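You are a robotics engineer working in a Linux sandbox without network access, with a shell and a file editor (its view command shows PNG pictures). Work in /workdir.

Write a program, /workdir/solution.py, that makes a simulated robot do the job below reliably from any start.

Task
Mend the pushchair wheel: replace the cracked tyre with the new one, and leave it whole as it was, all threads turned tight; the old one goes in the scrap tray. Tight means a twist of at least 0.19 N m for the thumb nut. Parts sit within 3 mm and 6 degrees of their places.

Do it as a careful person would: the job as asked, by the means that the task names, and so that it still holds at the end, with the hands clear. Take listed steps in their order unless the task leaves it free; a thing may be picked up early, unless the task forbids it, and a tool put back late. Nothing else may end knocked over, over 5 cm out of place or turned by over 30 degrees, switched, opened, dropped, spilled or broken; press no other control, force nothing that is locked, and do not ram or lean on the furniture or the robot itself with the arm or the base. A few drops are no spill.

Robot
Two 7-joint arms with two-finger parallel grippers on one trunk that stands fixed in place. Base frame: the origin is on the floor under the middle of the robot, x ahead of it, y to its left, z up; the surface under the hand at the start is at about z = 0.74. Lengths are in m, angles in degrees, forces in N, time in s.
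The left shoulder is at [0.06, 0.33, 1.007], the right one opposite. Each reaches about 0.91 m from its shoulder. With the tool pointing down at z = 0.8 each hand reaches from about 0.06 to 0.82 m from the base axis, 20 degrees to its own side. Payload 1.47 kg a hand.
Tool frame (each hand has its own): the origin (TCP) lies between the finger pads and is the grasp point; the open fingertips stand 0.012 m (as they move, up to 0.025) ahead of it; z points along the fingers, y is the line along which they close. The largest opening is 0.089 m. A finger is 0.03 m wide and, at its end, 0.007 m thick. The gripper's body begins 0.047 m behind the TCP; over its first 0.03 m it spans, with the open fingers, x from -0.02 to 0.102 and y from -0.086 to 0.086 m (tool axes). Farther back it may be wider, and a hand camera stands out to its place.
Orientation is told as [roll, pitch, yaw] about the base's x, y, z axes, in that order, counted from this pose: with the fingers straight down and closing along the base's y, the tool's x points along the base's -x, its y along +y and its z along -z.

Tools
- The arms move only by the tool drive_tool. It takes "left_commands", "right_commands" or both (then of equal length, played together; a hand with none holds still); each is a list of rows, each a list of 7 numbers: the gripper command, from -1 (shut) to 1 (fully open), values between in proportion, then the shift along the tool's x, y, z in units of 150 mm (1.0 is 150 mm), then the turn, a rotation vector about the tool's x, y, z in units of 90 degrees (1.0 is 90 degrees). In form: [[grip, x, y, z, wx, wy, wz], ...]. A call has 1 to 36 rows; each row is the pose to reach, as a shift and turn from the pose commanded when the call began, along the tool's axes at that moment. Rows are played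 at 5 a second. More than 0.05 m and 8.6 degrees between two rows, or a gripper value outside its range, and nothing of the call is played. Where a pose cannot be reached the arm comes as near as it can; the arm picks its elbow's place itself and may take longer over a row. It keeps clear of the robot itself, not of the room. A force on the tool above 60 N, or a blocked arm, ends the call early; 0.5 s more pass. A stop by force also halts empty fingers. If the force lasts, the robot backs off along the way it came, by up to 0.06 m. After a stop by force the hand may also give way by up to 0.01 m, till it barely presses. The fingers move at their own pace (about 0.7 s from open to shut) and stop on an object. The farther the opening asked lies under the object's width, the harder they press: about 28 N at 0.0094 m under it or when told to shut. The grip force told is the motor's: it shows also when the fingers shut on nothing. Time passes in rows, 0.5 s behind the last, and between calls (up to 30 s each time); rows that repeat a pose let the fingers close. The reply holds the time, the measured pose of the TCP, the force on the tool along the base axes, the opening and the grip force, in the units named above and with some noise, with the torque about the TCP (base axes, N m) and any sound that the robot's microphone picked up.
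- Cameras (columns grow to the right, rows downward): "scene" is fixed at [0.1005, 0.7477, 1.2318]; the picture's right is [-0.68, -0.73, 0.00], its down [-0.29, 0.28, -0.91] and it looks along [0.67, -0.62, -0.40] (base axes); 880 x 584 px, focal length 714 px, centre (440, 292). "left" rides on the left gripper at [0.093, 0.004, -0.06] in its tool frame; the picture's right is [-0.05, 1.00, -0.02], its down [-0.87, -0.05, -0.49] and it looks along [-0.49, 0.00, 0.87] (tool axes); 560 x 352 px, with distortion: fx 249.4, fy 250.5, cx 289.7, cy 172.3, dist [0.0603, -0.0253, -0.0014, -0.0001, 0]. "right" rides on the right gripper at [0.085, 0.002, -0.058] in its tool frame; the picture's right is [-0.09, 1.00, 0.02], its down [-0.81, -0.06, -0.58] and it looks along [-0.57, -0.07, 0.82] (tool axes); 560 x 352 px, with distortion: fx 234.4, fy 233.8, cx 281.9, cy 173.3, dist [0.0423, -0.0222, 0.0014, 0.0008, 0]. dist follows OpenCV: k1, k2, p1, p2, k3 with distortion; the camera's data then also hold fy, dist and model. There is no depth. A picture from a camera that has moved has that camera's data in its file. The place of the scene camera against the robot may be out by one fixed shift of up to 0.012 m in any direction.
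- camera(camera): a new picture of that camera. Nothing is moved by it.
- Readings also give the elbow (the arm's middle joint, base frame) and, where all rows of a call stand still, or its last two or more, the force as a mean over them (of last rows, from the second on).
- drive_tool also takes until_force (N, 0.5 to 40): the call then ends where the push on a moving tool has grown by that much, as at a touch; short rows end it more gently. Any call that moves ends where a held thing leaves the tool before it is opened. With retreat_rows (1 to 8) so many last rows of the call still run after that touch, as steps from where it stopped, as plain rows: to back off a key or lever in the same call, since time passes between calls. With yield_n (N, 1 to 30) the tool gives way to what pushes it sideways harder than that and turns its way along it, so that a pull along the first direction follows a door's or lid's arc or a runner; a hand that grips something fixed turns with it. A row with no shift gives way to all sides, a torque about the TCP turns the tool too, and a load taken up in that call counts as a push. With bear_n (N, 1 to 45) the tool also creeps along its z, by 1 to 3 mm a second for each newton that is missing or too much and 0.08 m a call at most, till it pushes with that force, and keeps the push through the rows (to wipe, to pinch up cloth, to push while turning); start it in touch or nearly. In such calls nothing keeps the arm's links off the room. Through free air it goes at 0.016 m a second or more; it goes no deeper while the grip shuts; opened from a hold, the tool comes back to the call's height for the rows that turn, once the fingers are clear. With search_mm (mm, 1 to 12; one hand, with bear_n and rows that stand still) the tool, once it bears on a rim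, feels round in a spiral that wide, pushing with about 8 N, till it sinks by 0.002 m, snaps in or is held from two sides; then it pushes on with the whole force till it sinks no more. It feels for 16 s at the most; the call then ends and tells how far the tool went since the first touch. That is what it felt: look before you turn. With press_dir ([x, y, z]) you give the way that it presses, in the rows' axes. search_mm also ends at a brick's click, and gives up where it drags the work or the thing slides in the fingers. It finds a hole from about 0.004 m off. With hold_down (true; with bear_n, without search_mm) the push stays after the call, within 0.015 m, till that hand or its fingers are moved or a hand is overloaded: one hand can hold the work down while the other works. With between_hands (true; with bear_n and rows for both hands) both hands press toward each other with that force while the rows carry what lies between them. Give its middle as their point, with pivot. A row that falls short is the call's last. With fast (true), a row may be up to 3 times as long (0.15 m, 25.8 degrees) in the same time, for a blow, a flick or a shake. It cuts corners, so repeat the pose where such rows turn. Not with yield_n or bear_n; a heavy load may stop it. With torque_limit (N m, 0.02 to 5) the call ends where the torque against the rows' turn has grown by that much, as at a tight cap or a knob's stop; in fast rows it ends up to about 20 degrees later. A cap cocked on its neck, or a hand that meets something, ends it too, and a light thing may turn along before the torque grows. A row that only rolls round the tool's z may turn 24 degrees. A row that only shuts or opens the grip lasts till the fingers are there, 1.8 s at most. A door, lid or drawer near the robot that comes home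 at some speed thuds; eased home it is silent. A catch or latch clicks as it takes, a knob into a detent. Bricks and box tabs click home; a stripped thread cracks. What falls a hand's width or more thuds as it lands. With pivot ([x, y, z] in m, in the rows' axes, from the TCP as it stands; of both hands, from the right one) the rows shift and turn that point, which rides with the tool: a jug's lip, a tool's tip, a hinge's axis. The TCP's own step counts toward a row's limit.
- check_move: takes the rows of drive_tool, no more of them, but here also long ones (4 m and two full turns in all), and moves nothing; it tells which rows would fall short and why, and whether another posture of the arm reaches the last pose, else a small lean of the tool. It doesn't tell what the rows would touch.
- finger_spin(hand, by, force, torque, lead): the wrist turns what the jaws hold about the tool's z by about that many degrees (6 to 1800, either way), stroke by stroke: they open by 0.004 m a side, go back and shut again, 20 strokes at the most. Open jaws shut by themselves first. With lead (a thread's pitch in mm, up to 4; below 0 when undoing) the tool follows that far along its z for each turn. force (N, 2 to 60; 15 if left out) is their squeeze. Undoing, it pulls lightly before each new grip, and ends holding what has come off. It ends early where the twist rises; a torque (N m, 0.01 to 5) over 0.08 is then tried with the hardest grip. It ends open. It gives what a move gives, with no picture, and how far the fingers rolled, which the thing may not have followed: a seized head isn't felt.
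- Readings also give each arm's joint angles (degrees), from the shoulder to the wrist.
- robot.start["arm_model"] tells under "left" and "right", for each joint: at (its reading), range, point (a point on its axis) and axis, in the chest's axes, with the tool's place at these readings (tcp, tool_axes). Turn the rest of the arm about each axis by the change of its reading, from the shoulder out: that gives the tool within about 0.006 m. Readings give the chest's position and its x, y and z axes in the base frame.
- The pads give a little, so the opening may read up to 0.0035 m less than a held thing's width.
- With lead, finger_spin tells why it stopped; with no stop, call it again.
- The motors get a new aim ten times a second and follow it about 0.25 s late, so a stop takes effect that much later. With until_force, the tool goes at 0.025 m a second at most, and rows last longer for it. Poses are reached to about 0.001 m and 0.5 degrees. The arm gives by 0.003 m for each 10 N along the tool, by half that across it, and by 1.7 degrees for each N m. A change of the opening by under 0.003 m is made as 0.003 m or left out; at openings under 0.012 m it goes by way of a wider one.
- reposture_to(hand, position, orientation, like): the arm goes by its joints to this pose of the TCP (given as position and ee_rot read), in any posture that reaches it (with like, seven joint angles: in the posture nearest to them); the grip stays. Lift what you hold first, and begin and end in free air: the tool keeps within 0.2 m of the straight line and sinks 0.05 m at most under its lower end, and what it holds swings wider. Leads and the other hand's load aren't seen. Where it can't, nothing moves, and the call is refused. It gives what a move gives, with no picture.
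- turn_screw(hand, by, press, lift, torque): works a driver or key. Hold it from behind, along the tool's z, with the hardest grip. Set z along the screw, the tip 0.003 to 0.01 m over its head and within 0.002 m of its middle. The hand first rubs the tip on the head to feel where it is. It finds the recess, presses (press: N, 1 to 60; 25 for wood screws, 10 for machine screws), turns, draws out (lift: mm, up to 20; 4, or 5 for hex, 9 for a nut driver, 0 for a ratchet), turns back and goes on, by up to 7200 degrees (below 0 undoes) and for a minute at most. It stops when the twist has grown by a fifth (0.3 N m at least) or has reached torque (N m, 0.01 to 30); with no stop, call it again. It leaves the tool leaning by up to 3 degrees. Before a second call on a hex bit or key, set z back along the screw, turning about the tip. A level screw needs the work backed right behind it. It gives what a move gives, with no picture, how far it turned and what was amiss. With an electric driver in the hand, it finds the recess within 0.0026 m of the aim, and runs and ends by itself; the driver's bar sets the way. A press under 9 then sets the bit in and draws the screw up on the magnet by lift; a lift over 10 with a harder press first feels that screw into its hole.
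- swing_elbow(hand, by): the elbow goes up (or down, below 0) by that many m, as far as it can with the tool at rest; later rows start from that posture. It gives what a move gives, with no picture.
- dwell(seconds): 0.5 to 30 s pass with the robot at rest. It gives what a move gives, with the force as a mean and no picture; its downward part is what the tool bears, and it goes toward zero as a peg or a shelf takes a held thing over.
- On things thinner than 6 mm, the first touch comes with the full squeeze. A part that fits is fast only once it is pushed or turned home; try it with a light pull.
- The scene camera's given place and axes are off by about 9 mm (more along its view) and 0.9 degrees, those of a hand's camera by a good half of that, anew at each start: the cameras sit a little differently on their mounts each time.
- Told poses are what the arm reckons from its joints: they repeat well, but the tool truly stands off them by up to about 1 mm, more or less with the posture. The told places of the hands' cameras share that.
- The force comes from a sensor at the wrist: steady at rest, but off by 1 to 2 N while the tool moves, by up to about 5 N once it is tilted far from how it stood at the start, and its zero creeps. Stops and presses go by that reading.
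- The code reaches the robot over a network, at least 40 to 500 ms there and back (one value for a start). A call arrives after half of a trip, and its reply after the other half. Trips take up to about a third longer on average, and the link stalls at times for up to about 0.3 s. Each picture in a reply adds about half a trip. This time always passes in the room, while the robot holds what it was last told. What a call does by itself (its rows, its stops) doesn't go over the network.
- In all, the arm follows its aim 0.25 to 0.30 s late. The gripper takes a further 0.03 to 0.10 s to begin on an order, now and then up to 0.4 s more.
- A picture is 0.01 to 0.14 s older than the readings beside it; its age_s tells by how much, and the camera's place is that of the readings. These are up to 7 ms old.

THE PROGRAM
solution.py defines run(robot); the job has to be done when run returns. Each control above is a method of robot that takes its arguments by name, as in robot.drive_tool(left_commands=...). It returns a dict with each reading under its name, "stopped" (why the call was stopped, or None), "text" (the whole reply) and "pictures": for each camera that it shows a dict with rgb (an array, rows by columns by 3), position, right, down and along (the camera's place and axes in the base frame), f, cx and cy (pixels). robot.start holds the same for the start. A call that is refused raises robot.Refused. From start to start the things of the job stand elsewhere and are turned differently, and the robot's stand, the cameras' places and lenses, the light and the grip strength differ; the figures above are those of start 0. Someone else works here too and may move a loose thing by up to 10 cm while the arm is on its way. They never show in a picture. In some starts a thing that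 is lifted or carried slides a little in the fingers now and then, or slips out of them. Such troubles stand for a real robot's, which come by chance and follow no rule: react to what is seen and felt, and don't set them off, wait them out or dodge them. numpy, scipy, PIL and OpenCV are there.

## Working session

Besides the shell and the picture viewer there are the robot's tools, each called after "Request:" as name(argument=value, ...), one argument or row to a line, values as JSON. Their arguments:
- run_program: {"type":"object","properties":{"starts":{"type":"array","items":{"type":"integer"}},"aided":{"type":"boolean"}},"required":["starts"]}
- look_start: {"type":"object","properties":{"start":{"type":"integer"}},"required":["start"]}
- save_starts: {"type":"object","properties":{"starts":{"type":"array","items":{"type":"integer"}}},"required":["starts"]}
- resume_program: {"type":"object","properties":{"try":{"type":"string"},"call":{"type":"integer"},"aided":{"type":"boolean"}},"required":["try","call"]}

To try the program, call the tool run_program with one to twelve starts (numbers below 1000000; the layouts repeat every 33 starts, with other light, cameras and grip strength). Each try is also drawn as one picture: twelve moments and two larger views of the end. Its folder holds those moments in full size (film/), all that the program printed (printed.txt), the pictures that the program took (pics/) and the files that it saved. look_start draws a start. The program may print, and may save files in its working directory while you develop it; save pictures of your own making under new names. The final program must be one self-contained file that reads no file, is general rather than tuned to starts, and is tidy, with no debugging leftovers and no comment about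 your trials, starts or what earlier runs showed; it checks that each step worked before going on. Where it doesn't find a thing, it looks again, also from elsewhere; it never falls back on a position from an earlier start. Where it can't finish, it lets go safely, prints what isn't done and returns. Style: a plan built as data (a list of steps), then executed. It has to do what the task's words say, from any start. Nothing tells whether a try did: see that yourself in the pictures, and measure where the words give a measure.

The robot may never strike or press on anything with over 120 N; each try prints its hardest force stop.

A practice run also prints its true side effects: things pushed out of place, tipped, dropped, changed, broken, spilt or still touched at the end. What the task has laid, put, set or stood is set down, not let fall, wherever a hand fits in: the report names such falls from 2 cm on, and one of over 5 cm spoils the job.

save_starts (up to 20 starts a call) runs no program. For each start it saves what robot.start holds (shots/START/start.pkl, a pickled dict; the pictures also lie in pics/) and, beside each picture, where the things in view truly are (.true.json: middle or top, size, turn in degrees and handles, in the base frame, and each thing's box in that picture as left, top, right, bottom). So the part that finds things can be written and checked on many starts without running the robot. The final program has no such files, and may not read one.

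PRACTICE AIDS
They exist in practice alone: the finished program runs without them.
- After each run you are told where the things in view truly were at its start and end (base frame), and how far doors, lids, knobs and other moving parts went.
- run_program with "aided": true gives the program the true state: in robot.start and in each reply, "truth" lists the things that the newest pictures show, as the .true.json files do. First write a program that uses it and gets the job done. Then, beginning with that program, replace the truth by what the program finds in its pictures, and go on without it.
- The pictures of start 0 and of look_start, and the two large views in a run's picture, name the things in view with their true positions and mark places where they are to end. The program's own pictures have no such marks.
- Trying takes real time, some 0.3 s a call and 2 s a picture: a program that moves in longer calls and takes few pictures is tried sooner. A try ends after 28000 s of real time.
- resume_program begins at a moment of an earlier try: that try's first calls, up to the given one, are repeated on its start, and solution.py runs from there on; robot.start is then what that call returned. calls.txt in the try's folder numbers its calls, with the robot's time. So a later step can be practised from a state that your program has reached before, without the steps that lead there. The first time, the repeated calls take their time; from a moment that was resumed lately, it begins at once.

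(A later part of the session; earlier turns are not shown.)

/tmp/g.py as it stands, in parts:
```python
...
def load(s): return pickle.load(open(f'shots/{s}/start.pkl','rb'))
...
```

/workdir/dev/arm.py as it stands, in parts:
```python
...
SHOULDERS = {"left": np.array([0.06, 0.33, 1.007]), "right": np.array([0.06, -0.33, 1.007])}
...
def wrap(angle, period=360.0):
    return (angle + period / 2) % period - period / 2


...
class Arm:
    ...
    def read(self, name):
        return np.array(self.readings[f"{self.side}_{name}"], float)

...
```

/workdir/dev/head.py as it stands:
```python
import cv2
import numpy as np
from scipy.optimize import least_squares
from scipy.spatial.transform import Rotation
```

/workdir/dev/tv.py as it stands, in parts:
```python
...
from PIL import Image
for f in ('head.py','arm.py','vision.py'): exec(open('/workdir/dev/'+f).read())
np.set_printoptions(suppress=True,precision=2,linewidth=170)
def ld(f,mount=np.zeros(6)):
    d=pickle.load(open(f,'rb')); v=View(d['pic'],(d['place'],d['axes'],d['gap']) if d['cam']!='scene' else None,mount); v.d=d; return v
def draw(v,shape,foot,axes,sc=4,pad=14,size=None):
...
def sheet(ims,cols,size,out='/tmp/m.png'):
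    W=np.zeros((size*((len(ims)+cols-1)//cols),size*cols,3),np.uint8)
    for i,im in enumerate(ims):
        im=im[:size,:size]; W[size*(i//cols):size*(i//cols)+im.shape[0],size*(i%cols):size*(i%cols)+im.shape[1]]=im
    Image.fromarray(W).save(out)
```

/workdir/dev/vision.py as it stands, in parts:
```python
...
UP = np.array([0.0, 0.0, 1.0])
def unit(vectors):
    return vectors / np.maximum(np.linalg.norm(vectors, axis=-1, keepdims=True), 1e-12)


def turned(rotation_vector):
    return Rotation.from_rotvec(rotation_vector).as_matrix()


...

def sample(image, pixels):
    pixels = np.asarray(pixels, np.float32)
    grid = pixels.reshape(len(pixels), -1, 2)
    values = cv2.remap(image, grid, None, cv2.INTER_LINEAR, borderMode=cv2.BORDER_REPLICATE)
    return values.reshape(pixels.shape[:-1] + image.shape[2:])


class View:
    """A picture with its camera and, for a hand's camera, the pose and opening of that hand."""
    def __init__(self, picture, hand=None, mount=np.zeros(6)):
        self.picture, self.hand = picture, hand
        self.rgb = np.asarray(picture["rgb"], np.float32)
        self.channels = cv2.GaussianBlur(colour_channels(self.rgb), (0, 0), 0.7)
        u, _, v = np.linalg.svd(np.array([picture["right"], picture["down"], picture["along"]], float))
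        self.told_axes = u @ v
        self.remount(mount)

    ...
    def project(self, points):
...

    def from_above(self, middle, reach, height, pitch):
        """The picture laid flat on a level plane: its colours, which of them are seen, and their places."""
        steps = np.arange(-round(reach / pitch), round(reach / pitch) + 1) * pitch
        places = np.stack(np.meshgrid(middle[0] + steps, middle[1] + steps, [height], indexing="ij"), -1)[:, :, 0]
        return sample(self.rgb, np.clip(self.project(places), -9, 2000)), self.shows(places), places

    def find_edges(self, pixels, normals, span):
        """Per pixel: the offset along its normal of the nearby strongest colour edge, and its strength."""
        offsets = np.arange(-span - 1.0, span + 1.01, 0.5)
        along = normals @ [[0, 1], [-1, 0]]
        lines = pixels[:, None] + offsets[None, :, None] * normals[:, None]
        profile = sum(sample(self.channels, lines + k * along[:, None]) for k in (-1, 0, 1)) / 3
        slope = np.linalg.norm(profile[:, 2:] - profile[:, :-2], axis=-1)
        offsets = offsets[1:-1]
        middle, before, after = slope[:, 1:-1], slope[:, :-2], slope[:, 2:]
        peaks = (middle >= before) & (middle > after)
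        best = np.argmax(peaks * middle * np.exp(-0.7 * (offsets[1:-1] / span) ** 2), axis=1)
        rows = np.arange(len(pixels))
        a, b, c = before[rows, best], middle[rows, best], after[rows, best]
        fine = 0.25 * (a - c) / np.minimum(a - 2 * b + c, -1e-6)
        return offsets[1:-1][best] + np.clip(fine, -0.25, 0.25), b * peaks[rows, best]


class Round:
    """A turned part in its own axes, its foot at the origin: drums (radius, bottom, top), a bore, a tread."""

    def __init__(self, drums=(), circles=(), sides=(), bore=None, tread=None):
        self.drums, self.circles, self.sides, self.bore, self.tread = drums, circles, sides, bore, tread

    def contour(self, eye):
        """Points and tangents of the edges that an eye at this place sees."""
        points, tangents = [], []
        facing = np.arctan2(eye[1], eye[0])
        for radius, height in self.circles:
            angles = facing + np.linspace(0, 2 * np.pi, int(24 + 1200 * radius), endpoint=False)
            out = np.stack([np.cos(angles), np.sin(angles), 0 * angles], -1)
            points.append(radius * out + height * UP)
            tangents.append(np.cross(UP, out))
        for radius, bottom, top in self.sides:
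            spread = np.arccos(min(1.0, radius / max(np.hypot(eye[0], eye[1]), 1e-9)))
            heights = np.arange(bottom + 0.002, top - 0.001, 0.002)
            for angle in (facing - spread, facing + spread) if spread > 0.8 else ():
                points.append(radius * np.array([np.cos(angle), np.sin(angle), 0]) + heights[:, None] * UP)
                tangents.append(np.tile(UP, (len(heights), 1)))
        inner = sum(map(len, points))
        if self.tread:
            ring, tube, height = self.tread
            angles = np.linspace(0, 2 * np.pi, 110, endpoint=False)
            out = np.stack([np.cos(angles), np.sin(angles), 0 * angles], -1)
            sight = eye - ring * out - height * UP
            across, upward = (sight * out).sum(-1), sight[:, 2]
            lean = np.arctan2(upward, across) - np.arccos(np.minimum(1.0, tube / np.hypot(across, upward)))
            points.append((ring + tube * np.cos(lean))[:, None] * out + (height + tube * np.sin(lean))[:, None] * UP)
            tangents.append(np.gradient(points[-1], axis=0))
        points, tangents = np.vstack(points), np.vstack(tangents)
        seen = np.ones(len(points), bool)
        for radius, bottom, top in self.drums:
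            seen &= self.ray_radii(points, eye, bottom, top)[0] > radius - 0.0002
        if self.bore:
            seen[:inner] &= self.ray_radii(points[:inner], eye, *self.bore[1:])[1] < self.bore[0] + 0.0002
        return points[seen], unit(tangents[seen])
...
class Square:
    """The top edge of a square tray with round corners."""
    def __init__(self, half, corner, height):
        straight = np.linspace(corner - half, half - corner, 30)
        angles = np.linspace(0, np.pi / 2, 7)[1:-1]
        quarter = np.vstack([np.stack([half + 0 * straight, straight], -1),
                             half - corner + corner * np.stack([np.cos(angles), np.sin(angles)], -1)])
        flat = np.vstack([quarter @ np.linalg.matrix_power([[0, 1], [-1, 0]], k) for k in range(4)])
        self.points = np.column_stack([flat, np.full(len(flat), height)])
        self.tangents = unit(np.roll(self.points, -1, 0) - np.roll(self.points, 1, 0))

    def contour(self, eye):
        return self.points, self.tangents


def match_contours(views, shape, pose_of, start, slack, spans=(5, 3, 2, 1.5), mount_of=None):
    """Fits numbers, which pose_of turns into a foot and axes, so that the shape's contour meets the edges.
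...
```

View /tmp/m.png

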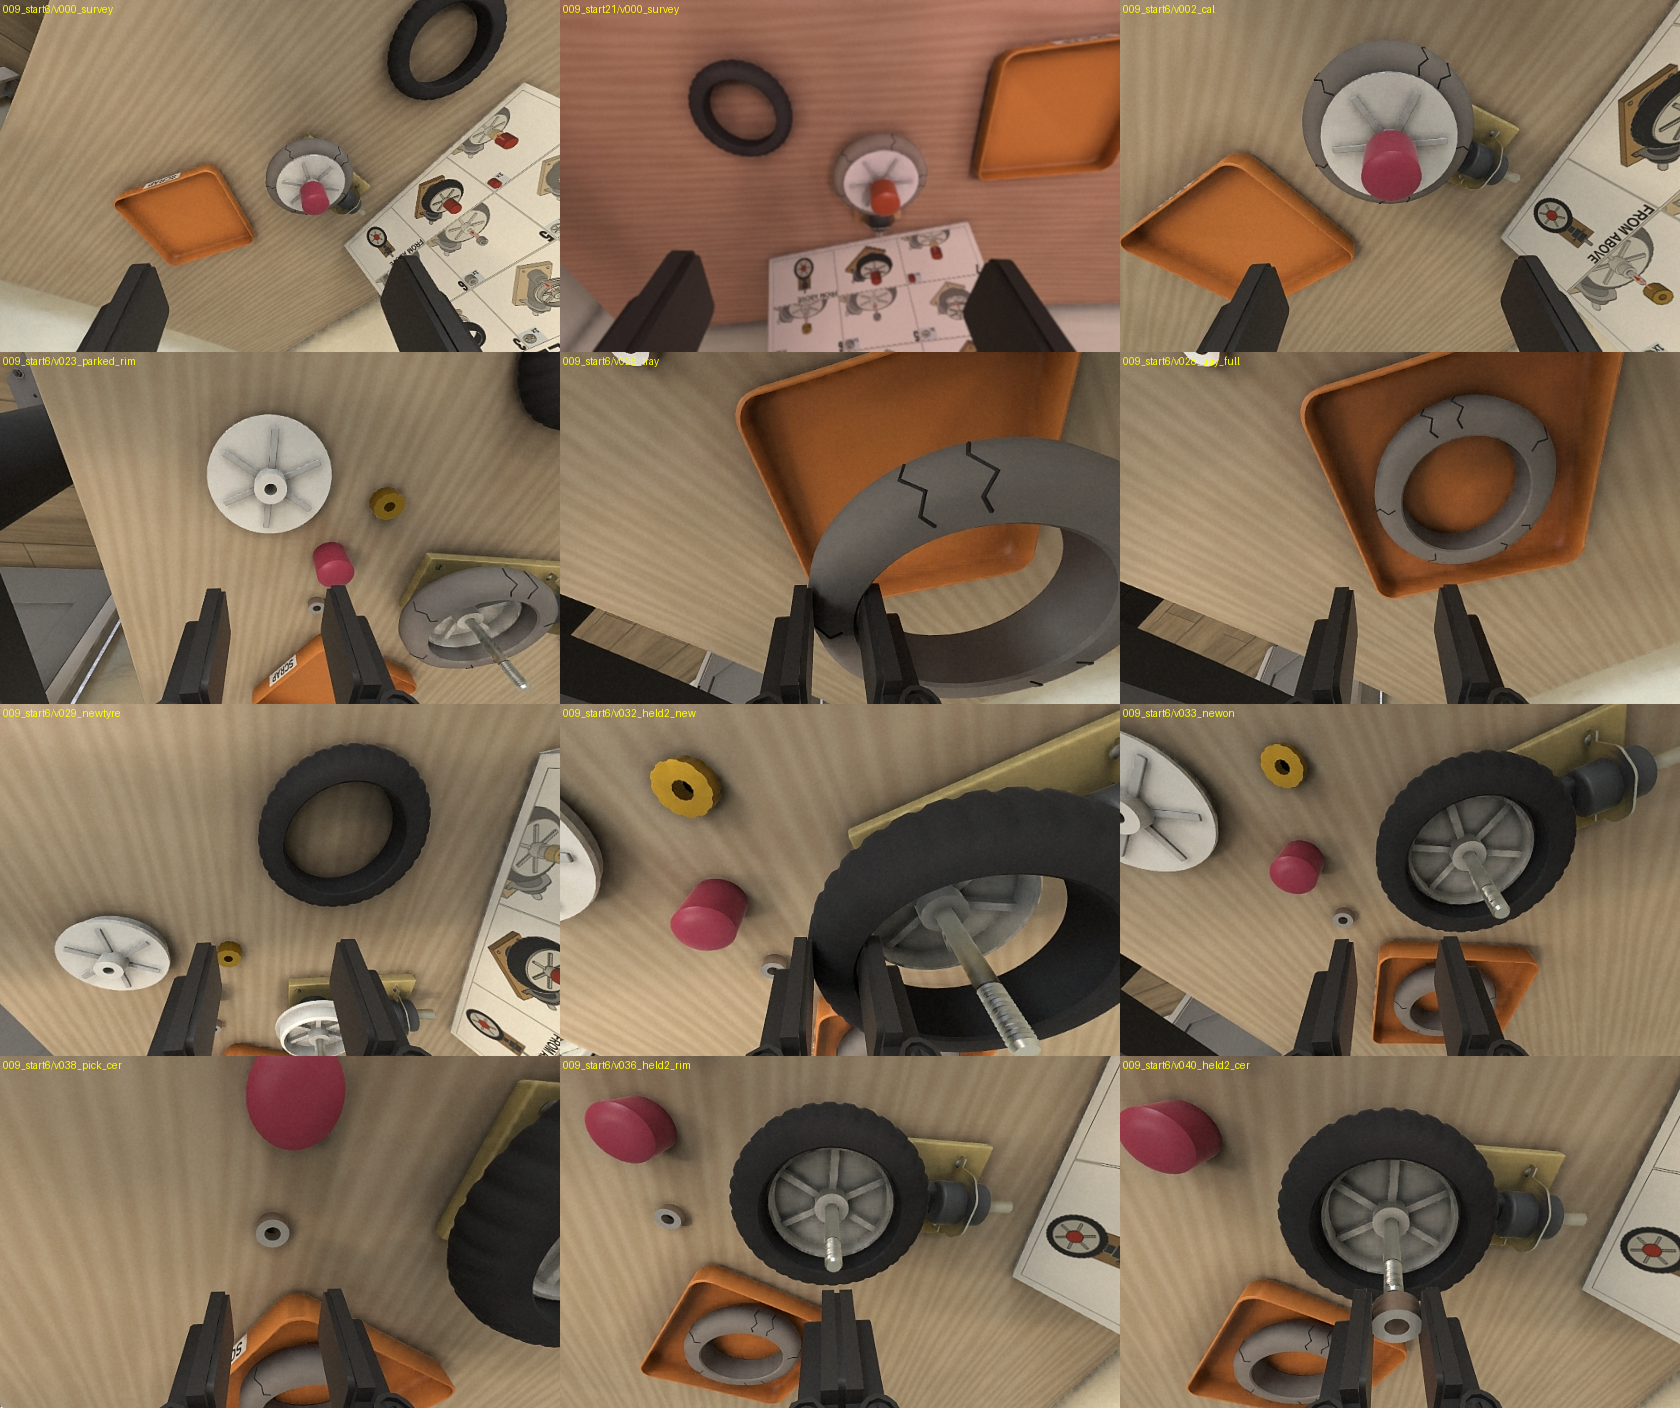

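```bash
cd /workdir; ls shots/0 shots/0/pics; cat > /tmp/a.py <<'E'
exec(open('/workdir/dev/tv.py').read())
def hsv(c):
    return cv2.cvtColor(np.float32(c).reshape(1,1,3)/255,cv2.COLOR_RGB2HSV)[0,0]
sp=lambda sh,p,h:0.076+np.sqrt(0.649**2-(h+0.247-1.007)**2)-np.linalg.norm(np.array(p[:2])-SHOULDERS[sh][:2])
for n in range(33):
    st=pickle.load(open(f'/workdir/shots/{n}/start.pkl','rb'))
    T={}
    for f in glob.glob(f'/workdir/shots/{n}/pics/*.true.json'):
        j=json.load(open(f)); j=j if isinstance(j,list) else j.get('things',j)
        for t in j: T[t['name']]=t
    c=T['hub cap']['centre']; ty=T['new tyre']['centre']; tr=T['scrap tray']['centre'] if 'scrap tray' in T else [0,0,0]
    z0=T['new tyre']['foot_top_z'][0]
    v=View(st['pictures']['scene'])
    def col(name):
        j=json.load(open(glob.glob(f'/workdir/shots/{n}/pics/*scene*.true.json')[0])); j=j if isinstance(j,list) else j.get('things',j)
        b=[t for t in j if t['name']==name]
        if not b: return np.zeros(3)
        b=b[0]['box']; l,t,r,bt=b; w,h=r-l,bt-t
        if name=='new tyre': reg=v.rgb[int(t+.75*h):int(t+.9*h),int(l+.3*w):int(r-.3*w)]
        elif name=='outer rim': reg=v.rgb[int(t+.5*h):int(t+.8*h),int(l+.2*w):int(r-.2*w)]
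        else: reg=v.rgb[int(t+.3*h):int(bt-.3*h),int(l+.3*w):int(r-.3*w)]
        return hsv(np.median(reg.reshape(-1,3),0))
    tab=hsv(sample(v.rgb,v.project(np.array([[c[0]-0.2,c[1],z0]])))[0])
    f=lambda h:'%4d %.2f %.2f'%(wrap(h[0]),h[1],h[2])
    print('%2d'%n,'w %.2f %5.2f z %.3f'%(c[0],c[1],z0),'|',' '.join('%5.2f'%sp(s,p,h) for s in('left','right') for p,h in((c,z0+.18),(ty,z0+.15),(tr,z0+.08))),'| cap',f(col('hub cap')),'tray',f(col('scrap tray')),'tyre',f(col('new tyre')),'rim',f(col('outer rim')),'tab',f(tab))
print(T['wheel leaflet'],T['scrap tray'])
E
python3 /tmp/a.py
```

```text
shots/0:
pics
start.pkl

shots/0/pics:
000_left.json
000_left.png
000_left.true.json
000_right.json
000_right.png
000_right.true.json
000_scene.json
000_scene.png
000_scene.true.json
 0 w 0.65  0.26 z 0.740 |  0.11  0.19  0.02 -0.13 -0.20  0.00 | cap   -4 0.65 0.70 tray   21 0.79 0.78 tyre   23 0.08 0.24 rim   24 0.10 0.56 tab   34 0.40 0.72
 1 w 0.62  0.28 z 0.730 |  0.14 -0.04  0.13 -0.13 -0.42  0.04 | cap    4 0.66 0.34 tray   25 0.76 0.48 tyre   51 0.25 0.11 rim   56 0.17 0.38 tab   48 0.35 0.34
 2 w 0.65 -0.09 z 0.732 | -0.02 -0.19  0.39  0.07  0.09  0.39 | cap    9 0.87 0.44 tray    0 0.00 0.00 tyre   29 0.20 0.08 rim   25 0.19 0.52 tab   31 0.48 0.55
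 3 w 0.65  0.21 z 0.737 |  0.11 -0.04  0.16 -0.09  0.02 -0.21 | cap   -1 0.69 0.40 tray   25 0.79 0.59 tyre   29 0.31 0.10 rim   19 0.20 0.60 tab   33 0.47 0.52
 4 w 0.64  0.12 z 0.737 |  0.09  0.07  0.39 -0.03 -0.22  0.39 | cap    6 0.83 0.35 tray    0 0.00 0.00 tyre   25 0.35 0.08 rim   16 0.18 0.38 tab    4 0.26 0.55
 5 w 0.64 -0.11 z 0.748 | -0.02 -0.16  0.20  0.09  0.20  0.08 | cap    2 0.80 0.58 tray   17 0.74 0.57 tyre    0 0.17 0.12 rim    6 0.17 0.60 tab   30 0.40 0.46
 6 w 0.71  0.14 z 0.736 |  0.03  0.08 -0.02 -0.09 -0.24  0.09 | cap   -9 0.66 0.55 tray   24 0.78 0.63 tyre  -19 0.07 0.16 rim   11 0.11 0.59 tab   29 0.36 0.55
 7 w 0.61  0.03 z 0.737 |  0.08  0.14  0.04  0.05 -0.04  0.22 | cap   -8 0.74 0.67 tray   15 0.60 0.54 tyre -164 0.10 0.16 rim   85 0.05 0.50 tab   28 0.29 0.54
 8 w 0.65 -0.10 z 0.743 | -0.03 -0.05  0.39  0.07  0.25  0.39 | cap    7 0.74 0.62 tray    0 0.00 0.00 tyre   46 0.22 0.16 rim   46 0.25 0.66 tab   38 0.44 0.54
 9 w 0.62  0.23 z 0.737 |  0.13  0.17  0.39 -0.09 -0.16  0.39 | cap   -1 0.76 0.68 tray    0 0.00 0.00 tyre   27 0.27 0.22 rim   32 0.30 0.56 tab   35 0.50 0.49
10 w 0.64  0.38 z 0.730 |  0.13  0.12  0.05 -0.20 -0.32 -0.07 | cap    1 0.63 0.53 tray   29 0.80 0.64 tyre   29 0.10 0.16 rim   26 0.12 0.55 tab   29 0.28 0.56
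11 w 0.64  0.12 z 0.741 |  0.09 -0.04  0.39 -0.03  0.08  0.39 | cap   12 0.72 0.53 tray    0 0.00 0.00 tyre    0 0.05 0.15 rim   36 0.08 0.60 tab   46 0.35 0.50
12 w 0.65 -0.08 z 0.737 | -0.01 -0.12  0.06  0.07  0.15 -0.02 | cap    9 0.78 0.49 tray   29 0.84 0.55 tyre   44 0.24 0.13 rim   51 0.19 0.61 tab   32 0.33 0.70
13 w 0.66  0.17 z 0.747 |  0.08  0.27  0.39 -0.08 -0.10  0.39 | cap   15 0.82 0.53 tray    0 0.00 0.00 tyre   29 0.05 0.15 rim   44 0.08 0.61 tab   44 0.39 0.59
14 w 0.64  0.16 z 0.749 |  0.09  0.21  0.39 -0.06 -0.15  0.39 | cap    4 0.75 0.53 tray    0 0.00 0.00 tyre   29 0.06 0.13 rim   40 0.11 0.44 tab   30 0.44 0.60
15 w 0.64  0.15 z 0.747 |  0.09  0.18  0.03 -0.05 -0.13  0.08 | cap    6 0.70 0.43 tray   25 0.75 0.58 tyre  -59 0.03 0.12 rim   41 0.10 0.53 tab   27 0.26 0.49
16 w 0.62  0.24 z 0.736 |  0.13  0.03  0.16 -0.10  0.04 -0.24 | cap   16 0.84 0.44 tray   25 0.66 0.54 tyre   90 0.07 0.11 rim   78 0.10 0.41 tab   51 0.43 0.46
17 w 0.64  0.16 z 0.745 |  0.10  0.13  0.39 -0.05 -0.20  0.39 | cap   13 0.77 0.72 tray    0 0.00 0.00 tyre   47 0.11 0.18 rim   37 0.17 0.53 tab   32 0.45 0.60
18 w 0.62  0.09 z 0.740 |  0.10  0.20  0.39  0.01 -0.11  0.39 | cap   -2 0.70 0.51 tray    0 0.00 0.00 tyre   19 0.19 0.13 rim   25 0.21 0.63 tab   30 0.48 0.68
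19 w 0.66  0.16 z 0.736 |  0.08  0.14  0.39 -0.07 -0.15  0.39 | cap    6 0.75 0.61 tray    0 0.00 0.00 tyre   14 0.19 0.16 rim   31 0.23 0.53 tab   32 0.49 0.66
20 w 0.69  0.12 z 0.741 |  0.03  0.07 -0.01 -0.07 -0.24  0.07 | cap    3 0.66 0.75 tray   25 0.76 0.78 tyre   33 0.16 0.22 rim   35 0.24 0.69 tab   39 0.50 0.66
21 w 0.61 -0.17 z 0.737 | -0.04 -0.11  0.17  0.13  0.27  0.07 | cap   12 0.74 0.39 tray   27 0.68 0.60 tyre   29 0.27 0.15 rim   43 0.20 0.63 tab   29 0.42 0.57
22 w 0.65  0.07 z 0.749 |  0.06  0.24 -0.01 -0.01 -0.04  0.14 | cap   13 0.82 0.57 tray   22 0.70 0.65 tyre  -59 0.02 0.16 rim   29 0.08 0.48 tab   43 0.30 0.61
23 w 0.61  0.27 z 0.748 |  0.15  0.35  0.39 -0.11 -0.10  0.39 | cap   -6 0.74 0.58 tray    0 0.00 0.00 tyre   -7 0.16 0.20 rim   11 0.17 0.56 tab   17 0.35 0.61
24 w 0.68  0.30 z 0.748 |  0.08  0.15  0.06 -0.18 -0.29 -0.00 | cap    3 0.63 0.43 tray   31 0.79 0.58 tyre  120 0.11 0.15 rim  105 0.12 0.40 tab   60 0.26 0.40
25 w 0.66  0.06 z 0.735 |  0.05  0.05 -0.06 -0.01 -0.14  0.15 | cap    7 0.75 0.48 tray   33 0.84 0.64 tyre   44 0.13 0.12 rim   49 0.17 0.51 tab   28 0.36 0.55
26 w 0.68 -0.17 z 0.734 | -0.09 -0.27  0.14  0.07  0.06  0.03 | cap   12 0.74 0.65 tray   23 0.73 0.50 tyre -120 0.10 0.12 rim  120 0.02 0.53 tab   36 0.23 0.47
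27 w 0.68 -0.17 z 0.731 | -0.09 -0.27  0.01  0.06  0.10 -0.03 | cap    0 0.71 0.59 tray   29 0.86 0.58 tyre   14 0.15 0.11 rim   24 0.22 0.53 tab   20 0.29 0.54
28 w 0.64  0.28 z 0.750 |  0.12  0.29  0.04 -0.14 -0.17  0.04 | cap    1 0.75 0.57 tray   17 0.65 0.53 tyre   29 0.06 0.14 rim   41 0.13 0.50 tab   44 0.47 0.56
29 w 0.62 -0.14 z 0.739 | -0.03 -0.22  0.14  0.12  0.14  0.07 | cap   11 0.84 0.67 tray   31 0.78 0.63 tyre   39 0.17 0.14 rim   42 0.22 0.62 tab   40 0.51 0.59
30 w 0.68 -0.17 z 0.748 | -0.09 -0.29  0.39  0.06  0.11  0.39 | cap    1 0.66 0.69 tray    0 0.00 0.00 tyre   59 0.06 0.12 rim   48 0.18 0.58 tab   23 0.34 0.63
31 w 0.63  0.13 z 0.749 |  0.10  0.23  0.07 -0.03 -0.06  0.13 | cap   -5 0.78 0.73 tray   23 0.84 0.62 tyre    0 0.11 0.18 rim   23 0.19 0.49 tab   17 0.40 0.58
32 w 0.68  0.17 z 0.735 |  0.07  0.10  0.39 -0.08 -0.27  0.39 | cap   10 0.73 0.45 tray    0 0.00 0.00 tyre    0 0.00 0.12 rim   53 0.09 0.41 tab   31 0.27 0.49Traceback (most recent call last):
  File "/tmp/a.py", line 26, in <module>
    print(T['wheel leaflet'],T['scrap tray'])
          ~^^^^^^^^^^^^^^^^^
KeyError: 'wheel leaflet'
```

```bash
cd /workdir/dev; python3 - <<'E'
s=open('vision.py').read()
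s=s.replace('''def sample(image, pixels):
    pixels = np.asarray(pixels, np.float32)
    grid = pixels.reshape(len(pixels), -1, 2)
    values = cv2.remap(image, grid, None, cv2.INTER_LINEAR, borderMode=cv2.BORDER_REPLICATE)
    return values.reshape(pixels.shape[:-1] + image.shape[2:])
''','''def sample(image, pixels, border=cv2.BORDER_REPLICATE):
    pixels = np.clip(pixels, -9, 2000).astype(np.float32)
    grid = pixels.reshape(len(pixels), -1, 2)
    values = cv2.remap(image, grid, None, cv2.INTER_LINEAR, borderMode=border)
    return values.reshape(pixels.shape[:-1] + image.shape[2:])


def level_grid(middle, reach, pitch):
    steps = np.arange(-round(reach / pitch), round(reach / pitch) + 1) * pitch
    return middle + np.stack(np.meshgrid(steps, steps, [0.0], indexing="ij"), -1)[:, :, 0]


def ring(radius, height, count, phase=0.0):
    angles = phase + np.linspace(0, 2 * np.pi, count, endpoint=False)
    return np.stack([radius * np.cos(angles), radius * np.sin(angles), np.full(count, height)], -1)
''')
s=s.replace('''        u, _, v = np.linalg.svd(''','''        across, down = (cv2.Sobel(self.channels, cv2.CV_32F, *order, scale=1 / 8) for order in ((1, 0), (0, 1)))
        tensor = np.dstack([(across ** 2 - down ** 2).sum(-1), (2 * across * down).sum(-1)])
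        tensor = cv2.GaussianBlur(tensor, (0, 0), 0.8)
        self.edge_directions = tensor / (np.linalg.norm(tensor, axis=-1, keepdims=True) + 4.0)
        u, _, v = np.linalg.svd(''')
a=s.index('    def from_above'); b=s.index('    def find_edges')
s=s[:a]+'''    def coloured(self, hue=(-180, 180), saturation=(0, 1), value=(0, 1)):
        """A mask of the pixels whose colour lies in these ranges."""
        h, s, v = np.moveaxis(cv2.cvtColor(cv2.GaussianBlur(self.rgb, (0, 0), 1) / 255, cv2.COLOR_RGB2HSV), -1, 0)
        inside = [(low <= x) & (x <= high) for x, (low, high) in ((wrap(h), hue), (s, saturation), (v, value))]
        return np.all(inside, axis=0).astype(np.float32)

'''+s[b:]
s+='''

def likely_poses(view, shape, colour, middle, reach, attitudes, pitch, count=3):
    """Tries the shape all over a level plane. Returns the (foot, axes) whose colour and edges suit it best."""
    mask = view.coloured(**colour)
    feet = level_grid(middle, reach, pitch)
    suits = sum(sample(mask, view.project(feet + point), cv2.BORDER_CONSTANT) for point in shape.face)
    feet = feet[suits > 0.55 * len(shape.face)]
    tiles = np.unique(np.floor(feet / (25 * pitch)), axis=0, return_inverse=True)[1].ravel()
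    found = []
    for tile in (feet[tiles == k] for k in np.unique(tiles)):
        for axes in attitudes:
            points, tangents = (v @ axes.T for v in shape.contour((view.position - tile.mean(0)) @ axes))
            ends = [view.project(tile.mean(0) + points + length * tangents) for length in (0, 1e-4)]
            x, y = unit(ends[1] - ends[0]).T
            seen = sample(view.edge_directions, view.project(tile[:, None] + points), cv2.BORDER_CONSTANT)
            scores = (seen * np.stack([y * y - x * x, -2 * x * y], -1)).sum(-1).mean(-1)
            found.append((scores.max(), tile[scores.argmax()], axes))
    found.sort(key=lambda entry: -entry[0])
    return [entry[1:] for entry in found[:count] if entry[0] > 0.15]
'''
s=s.replace('''    def __init__(self, drums=(), circles=(), sides=(), bore=None, tread=None):
        self.drums, self.circles, self.sides, self.bore, self.tread = drums, circles, sides, bore, tread
''','''    def __init__(self, face, drums=(), circles=(), sides=(), bore=None, tread=None):
        self.face = ring(*face, 8)
        self.drums, self.circles, self.sides, self.bore, self.tread = drums, circles, sides, bore, tread
''')
s=s.replace('''            angles = facing + np.linspace(0, 2 * np.pi, int(24 + 1200 * radius), endpoint=False)
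            out = np.stack([np.cos(angles), np.sin(angles), 0 * angles], -1)
''','''            out = ring(1.0, 0.0, int(24 + 1200 * radius), facing)
''')
s=s.replace('''            ring, tube, height = self.tread
            angles = np.linspace(0, 2 * np.pi, 110, endpoint=False)
            out = np.stack([np.cos(angles), np.sin(angles), 0 * angles], -1)
            sight = eye - ring * out - height * UP
''','''            radius, tube, height = self.tread
            out = ring(1.0, 0.0, 110)
            sight = eye - radius * out - height * UP
''').replace("points.append((ring + tube","points.append((radius + tube")
s=s.replace('''        self.tangents = unit(np.roll''','''        self.face = ring(0.85 * half, height / 2, 12)
        self.tangents = unit(np.roll''')
open('vision.py','w').write(s)
E
cat > t3.py <<'E'
exec(open('/workdir/dev/tv.py').read())
import time
WH=Round((0.012,0.129),drums=[(0.02,0.095,0.129),(0.055,0.06,0.078)],circles=[(0.055,0.078),(0.02,0.095),(0.02,0.129)],sides=[(0.02,0.095,0.129)],tread=(0.057,0.015,0.059))
RED=dict(hue=(-25,24),saturation=(0.5,1),value=(0.15,1))
TY=Round((0.061,0.028),circles=[(0.05,0.03),(0.05,0)],bore=(0.05,0,0.03),tread=(0.057,0.015,0.015)); BLACK=dict(value=(0,0.32))
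def find(v,sh,col,mid,reach,att=[np.eye(3)],pitch=0.002,zs=0.01):
    out=[]
    for f,ax in likely_poses(v,sh,col,mid,reach,att,pitch):
        x,s=match_contours([v],sh,lambda x:(x[:3],turned(x[3]*UP)@ax),[*f,0],[.01,.01,zs,.1 if len(att)>1 else 1e-4])
        out.append((s,x))
    return sorted(out,key=lambda e:-e[0])
if __name__=='__main__':
  for n in range(33):
    st=pickle.load(open(f'/workdir/shots/{n}/start.pkl','rb'))
    T={t['name']:t for t in (lambda j:j if isinstance(j,list) else j.get('things',j))(json.load(open(f'/workdir/shots/{n}/pics/000_scene.true.json')))}
    z0=T['new tyre']['foot_top_z'][0]; line='%2d'%n
    for cam in ('scene','left','right'):
        v=View(st['pictures'][cam]); t0=time.time()
        r=find(v,WH,RED,np.array([0.6,0.1,0.74]),0.55)
        c=np.array([*T['hub cap']['centre'][:2],z0])
        line+=' | '+cam[0]+' %.1fs '%(time.time()-t0)+' '.join('%.2f@%d'%(s,1000*np.linalg.norm(x[:2]-c[:2])) for s,x in r)
    print(line)
E
python3 t3.py
```

```text
 0 | s 0.4s 0.64@21 0.59@22 0.44@48 | l 0.3s 0.80@3 0.77@2 0.28@184 | r 0.2s 0.76@2 0.76@2 0.31@17
 1 | s 0.2s 0.77@24 0.47@43 0.37@105 | l 0.2s 0.22@103 | r 0.3s 0.81@5 0.13@243 0.13@243
 2 | s 0.2s 0.79@8 0.55@8 0.34@68 | l 0.3s 0.21@207 0.16@244 0.16@247 | r 0.3s 0.84@2 0.84@2 0.84@2
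 3 | s 0.2s 0.77@19 0.76@16 0.75@18 | l 0.2s 0.77@9 0.74@9 0.73@5 | r 0.2s 0.41@17 0.34@52 0.27@33
 4 | s 0.3s 0.82@30 0.82@29 0.35@80 | l 0.3s 0.79@1 0.79@0 0.23@172 | r 0.3s 0.26@231 0.24@235 0.20@257
 5 | s 0.3s 0.82@19 0.37@90 0.32@41 | l 0.4s 0.66@3 0.17@222 0.16@267 | r 0.3s 0.77@7 0.74@7 0.29@11
 6 | s 0.2s 0.74@13 0.34@37 0.34@92 | l 0.3s 0.88@5 0.43@33 0.23@208 | r 0.1s 
 7 | s 0.3s 0.77@13 0.68@15 0.68@15 | l 0.3s 0.27@138 0.19@118 0.14@142 | r 0.3s 0.84@5 0.84@5 0.07@237
 8 | s 0.2s 0.75@3 0.41@53 0.40@55 | l 0.2s 0.34@39 | r 0.2s 0.81@5 0.81@5 0.80@5
 9 | s 0.3s 0.73@5 0.40@21 0.40@49 | l 0.3s 0.74@3 0.22@225 0.21@227 | r 0.3s 0.77@9 0.26@291 0.19@273
10 | s 0.1s 0.37@76 0.32@135 0.28@114 | l 0.2s 0.78@5 0.32@26 | r 0.2s 0.74@6 0.34@23 0.29@53
11 | s 0.3s 0.81@10 0.81@10 0.34@44 | l 0.3s 0.75@4 0.75@4 0.11@210 | r 0.3s 0.84@7 0.84@7 0.17@142
12 | s 0.2s 0.79@21 0.45@91 0.36@32 | l 0.2s 0.72@8 0.70@7 0.34@36 | r 0.2s 0.67@2 0.66@2 0.37@25
13 | s 0.2s 0.58@17 0.34@73 0.34@37 | l 0.2s 0.65@10 0.31@14 0.26@187 | r 0.3s 0.27@219 0.22@226 0.16@220
14 | s 0.2s 0.74@21 0.37@29 0.24@190 | l 0.2s 0.76@2 0.75@2 0.27@7 | r 0.3s 0.76@3 0.42@7 0.41@22
15 | s 0.2s 0.76@24 0.75@25 0.71@28 | l 0.2s 0.66@7 0.65@7 0.30@2 | r 0.3s 0.29@222 0.22@202 0.20@220
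16 | s 0.2s 0.74@5 0.72@7 0.33@55 | l 0.2s 0.76@11 0.75@11 0.35@18 | r 0.3s 0.70@5 0.31@24 0.25@134
17 | s 0.3s 0.66@13 0.65@12 0.42@59 | l 0.4s 0.80@3 0.80@3 0.80@3 | r 0.4s 0.82@6 0.22@250 0.17@225
18 | s 0.2s 0.74@11 0.38@71 0.37@63 | l 0.2s 0.89@11 0.88@11 0.21@164 | r 0.3s 0.80@2 0.38@25 0.17@268
19 | s 0.3s 0.80@36 0.77@38 0.76@38 | l 0.3s 0.80@6 0.79@6 0.79@6 | r 0.3s 0.21@268 0.16@254 0.16@252
20 | s 0.2s 0.76@14 0.75@14 0.75@14 | l 0.3s 0.80@2 0.79@2 0.19@186 | r 0.3s 0.19@246 0.17@253 0.17@230
21 | s 0.2s 0.81@15 0.78@15 0.77@15 | l 0.3s 0.72@5 0.46@1 0.39@38 | r 0.3s 0.58@5 0.57@5 0.28@18
22 | s 0.3s 0.81@3 0.81@3 0.54@20 | l 0.4s 0.77@8 0.44@10 0.14@143 | r 0.3s 0.27@212 0.25@248 0.21@242
23 | s 0.3s 0.83@12 0.45@50 0.35@28 | l 0.3s 0.73@3 0.72@3 0.25@179 | r 0.3s 0.79@11 0.15@286 0.15@278
24 | s 0.2s 0.73@18 0.43@16 0.36@66 | l 0.2s 0.69@6 0.30@9 | r 0.2s 0.79@4 0.78@4 0.28@220
25 | s 0.2s 0.75@18 0.74@18 0.30@59 | l 0.2s 0.74@7 0.73@6 | r 0.2s 
26 | s 0.2s 0.83@10 0.35@60 0.16@323 | l 0.3s 0.20@320 0.20@273 0.19@304 | r 0.3s 0.78@1 0.39@19 0.25@240
27 | s 0.2s 0.84@13 0.40@60 0.39@48 | l 0.2s 0.85@4 0.72@3 0.30@45 | r 0.2s 0.71@0 0.40@35
28 | s 0.3s 0.70@17 0.67@19 0.52@44 | l 0.3s 0.72@7 0.71@7 0.24@244 | r 0.3s 0.76@5 0.74@4 0.20@326
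29 | s 0.1s 0.80@7 0.68@15 0.44@44 | l 0.2s 0.87@4 0.86@4 | r 0.2s 0.85@5 0.85@5 0.34@10
30 | s 0.3s 0.78@9 0.50@32 0.44@45 | l 0.4s 0.75@8 0.47@48 0.38@18 | r 0.3s 0.79@11 0.78@11 0.14@130
31 | s 0.3s 0.79@4 0.35@71 0.33@19 | l 0.2s 0.78@4 0.35@28 0.34@18 | r 0.3s 0.26@191 0.23@258 0.21@232
32 | s 0.3s 0.82@17 0.81@12 0.80@12 | l 0.3s 0.80@4 0.39@20 0.21@200 | r 0.3s 0.53@7 0.29@26 0.22@296
```

```bash
cd /workdir/dev; cat > t4.py <<'E'
src=open('/workdir/dev/t3.py').read().split("if __name__")[0]; exec(src)
TR=Square(0.1,0.018,0.028); OR=dict(hue=(5,42),saturation=(0.5,1),value=(0.2,1))
ATT=[turned(np.radians(a)*UP) for a in range(0,90,5)]
for n in range(33):
    st=pickle.load(open(f'/workdir/shots/{n}/start.pkl','rb')); T={}
    for f in glob.glob(f'/workdir/shots/{n}/pics/*.true.json'):
        j=json.load(open(f)); j=j if isinstance(j,list) else j.get('things',j)
        for t in j: T[t['name']]=t
    z0=T['new tyre']['foot_top_z'][0]; line='%2d'%n; w=np.array([*T['hub cap']['centre'][:2],z0])
    for nm,sh,col,att,p in (('new tyre',TY,BLACK,[np.eye(3)],0.002),('scrap',TR,OR,ATT,0.004)):
      line+=' ||'
      for cam in ('left','right'):
        v=View(st['pictures'][cam]); t0=time.time()
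        r=find(v,sh,col,w,0.45,att,p,0.004)
        c=np.array(T[nm].get('centre') or T[nm]['top']) if nm in T else np.zeros(3)
        line+=' '+cam[0]+' %.1fs '%(time.time()-t0)+' '.join('%.2f@%d'%(s,1000*np.linalg.norm(x[:2]-c[:2])) for s,x in r[:2])
    print(line)
E
python3 t4.py
```

```text
 0 || l 0.3s 0.89@2 0.37@28 r 0.3s 0.33@23 0.28@332 || l 0.3s 0.74@10 0.58@7 r 0.4s 0.94@7 0.94@7
 1 || l 0.4s 0.86@4 0.86@4 r 0.3s 0.94@6 0.94@6 || l 0.1s 0.79@24 0.76@24 r 0.2s 0.98@9 0.98@9
 2 || l 0.4s 0.95@8 0.94@8 r 0.4s 0.91@3 0.91@3 || l 2.6s 0.91@3 0.90@3 r 0.3s 0.89@6 0.89@6
 3 || l 0.1s  r 0.4s 0.92@1 0.92@1 || l 0.5s 0.98@11 0.98@11 r 0.2s 0.74@8 0.73@8
 4 || l 0.5s 0.92@1 0.92@1 r 0.4s 0.87@11 0.87@11 || l 0.1s 0.49@1 0.49@1 r 0.2s 0.79@2 0.73@3
 5 || l 0.3s 0.94@3 0.38@43 r 0.4s 0.89@6 0.28@27 || l 0.2s 0.99@3 0.99@3 r 0.2s 0.93@7 0.42@16
 6 || l 0.4s 0.97@5 0.97@5 r 0.4s 0.32@226 0.25@248 || l 0.3s 0.99@13 0.99@13 r 0.3s 0.99@4 0.99@4
 7 || l 0.4s 0.97@2 0.96@2 r 1.5s 0.87@8 0.87@8 || l 0.2s 0.93@7 0.78@21 r 0.2s 0.96@0 0.85@4
 8 || l 0.4s 0.94@5 0.27@35 r 0.4s 0.92@6 0.34@25 || l 0.2s 0.99@1 0.98@1 r 0.2s 0.99@4 0.99@4
 9 || l 0.3s 0.79@2 0.79@2 r 0.3s 0.30@364 0.20@361 || l 0.2s 0.80@9 0.70@9 r 0.3s 0.99@16 0.99@16
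10 || l 0.3s 0.88@3 0.88@3 r 0.2s 0.87@2 0.84@2 || l 0.1s 0.69@7 0.69@7 r 0.2s 0.86@7 0.86@7
11 || l 0.4s 0.93@3 0.93@4 r 0.3s 0.89@1 0.89@1 || l 0.3s 0.89@7 0.57@2 r 0.2s 0.89@3 0.86@3
12 || l 0.3s 0.85@7 0.33@48 r 0.3s 0.87@2 0.28@20 || l 0.2s 0.96@13 0.96@13 r 0.3s 0.70@11 0.60@2
13 || l 0.3s 0.84@10 0.84@10 r 0.5s 0.80@0 0.79@0 || l 0.3s 0.87@13 0.86@13 r 1.6s 0.89@7 0.89@7
14 || l 0.3s 0.90@0 0.90@0 r 0.3s 0.94@5 0.31@6 || l 0.2s 0.83@5 0.82@5 r 0.2s 0.91@7 0.83@7
15 || l 0.5s 0.89@8 0.89@8 r 0.5s 0.89@1 0.88@2 || l 0.2s 0.74@9 0.74@9 r 0.3s 0.87@4 0.87@4
16 || l 0.3s 0.87@13 0.86@13 r 0.3s 0.83@3 0.83@3 || l 0.3s 0.98@8 0.98@8 r 0.2s 0.92@6 0.78@16
17 || l 0.4s 0.94@2 0.94@3 r 0.4s 0.95@8 0.30@20 || l 0.3s 0.84@12 0.79@4 r 1.8s 0.94@4 0.89@5
18 || l 0.4s 0.95@13 0.94@13 r 0.3s 0.85@4 0.43@11 || l 0.2s 0.78@12 0.66@24 r 0.9s 0.89@2 0.87@2
19 || l 0.4s 0.94@1 0.94@1 r 0.2s 0.76@9 0.31@10 || l 0.9s 0.75@10 0.72@10 r 1.5s 0.76@5 0.73@6
20 || l 0.4s 0.90@3 0.90@3 r 0.4s 0.93@12 0.34@16 || l 2.8s 0.81@21 0.81@22 r 0.3s 0.93@10 0.93@11
21 || l 0.3s  r 0.3s 0.85@6 0.85@6 || l 0.3s 0.99@4 0.99@4 r 0.2s 0.86@11 0.65@12
22 || l 0.4s 0.90@9 0.28@27 r 0.3s 0.94@5 0.35@13 || l 0.2s 0.69@24 0.68@7 r 0.2s 0.96@6 0.84@0
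23 || l 0.2s 0.89@4 0.42@4 r 0.3s 0.96@8 0.94@8 || l 0.3s 0.97@8 0.96@8 r 0.2s 0.96@9 0.96@9
24 || l 0.3s 0.87@4 0.87@3 r 0.3s 0.30@251 0.16@437 || l 0.2s 0.82@9 0.81@9 r 0.2s 0.89@5 0.87@5
25 || l 0.4s 0.90@5 0.90@5 r 0.4s 0.79@14 0.78@14 || l 0.2s 0.94@11 0.93@11 r 0.2s 0.89@16 0.87@16
26 || l 0.4s 0.92@5 0.31@44 r 0.5s 0.87@0 0.87@0 || l 0.3s 0.99@10 0.99@10 r 0.3s 0.99@5 0.99@5
27 || l 0.3s 0.27@65 0.20@57 r 0.4s 0.88@3 0.88@3 || l 0.2s 0.84@8 0.84@5 r 0.2s 0.54@6 0.51@8
28 || l 0.2s 0.89@8 0.89@8 r 0.3s 0.22@497 0.22@480 || l 0.4s 0.80@13 0.79@13 r 2.6s 1.00@5 0.99@5
29 || l 0.3s 0.89@9 0.88@9 r 0.3s 0.91@4 0.31@34 || l 1.8s 0.96@0 0.96@0 r 0.7s 0.94@1 0.94@1
30 || l 0.4s 0.91@13 0.91@13 r 0.3s 0.89@7 0.89@7 || l 0.2s 0.94@6 0.86@6 r 0.2s 0.70@13 0.70@13
31 || l 0.3s 0.91@3 0.33@19 r 0.4s 0.92@12 0.34@19 || l 0.2s 0.73@7 0.59@13 r 0.3s 0.89@8 0.80@11
32 || l 0.5s 0.93@4 0.92@4 r 0.3s 0.38@252 0.35@245 || l 0.2s 0.54@10 0.52@10 r 0.2s 0.93@5 0.93@5
```

```bash
cd /workdir/dev; cat > t5.py <<'E'
exec(open('/workdir/dev/tv.py').read())
NM={'cap':'hub cap','nut':'thumb nut','cer':'axle spacer','rim':'outer rim','new':'new tyre','old':'cracked tyre'}
ims=[]
cal=np.load('/tmp/009_start6.npy')
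for tag,k,sh in (('pick_cap','cap',Round((.01,.034),drums=[(0.02,0,0.036)],circles=[(0.02,0),(0.02,0.036)],sides=[(0.02,0,0.036)])),
               ('held1_cap','cap',Round((.01,.034),drums=[(0.02,0,0.036)],circles=[(0.02,0),(0.02,0.036)],sides=[(0.02,0,0.036)])),
               ('held1_old','old',Round((.06,.03),circles=[(0.05,0.03),(0.05,0)],bore=(0.05,0,0.03),tread=(0.057,0.015,0.015))),
               ('held1_new','new',Round((.06,.03),circles=[(0.05,0.03),(0.05,0)],bore=(0.05,0,0.03),tread=(0.057,0.015,0.015)))):
    v=ld(glob.glob(f'/workdir/runs/009_start6/*_{tag}.pkl')[0],cal[3:]); t=v.d['truth'][NM[k]]; print(t)
    f=np.array(t['centre'])-[0,0,t['size'][2]/2]
    x,s=match_contours([v],sh,lambda x:(x[:3],turned([x[3],x[4],0])),[*f,0,0],[.003]*3+[.05 if 'held' in tag else 1e-4]*2,spans=(8,5,3,2,1.5))
    print(tag,(x[:3]-f)*1000,np.degrees(x[3:]),s)
    ims.append(draw(v,sh,x[:3],turned([x[3],x[4],0]),size=700))
sheet(ims,2,700)
E
python3 t5.py
```

```text
{'name': 'hub cap', 'centre': [0.561, 0.146, 0.755], 'size': [0.04, 0.04, 0.036], 'yaw': -82.0, 'tilt': 0, 'foot_top_z': [0.736, 0.773]}
pick_cap [-0.39 -0.99 -5.46] [ 0. -0.] 0.7904761904761904
{'name': 'hub cap', 'centre': [0.561, 0.146, 0.766], 'size': [0.04, 0.04, 0.036], 'yaw': -82.0, 'tilt': 0, 'foot_top_z': [0.748, 0.784]}
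held1_cap [-0.26 -1.19 -1.25] [ 0.11 -0.05] 0.5483870967741935
{'name': 'cracked tyre', 'centre': [0.708, 0.136, 0.886], 'size': [0.144, 0.144, 0.03], 'yaw': -81.0, 'tilt': 2, 'foot_top_z': [0.867, 0.905]}
held1_old [-0.3   0.19  0.55] [-1.24 -2.69] 0.7443609022556391
{'name': 'new tyre', 'centre': [0.709, 0.137, 0.892], 'size': [0.144, 0.144, 0.03], 'yaw': 7.0, 'tilt': 3, 'foot_top_z': [0.872, 0.913]}
held1_new [ 0.74 -0.66  0.56] [-1.87 -3.36] 0.5891472868217055
```

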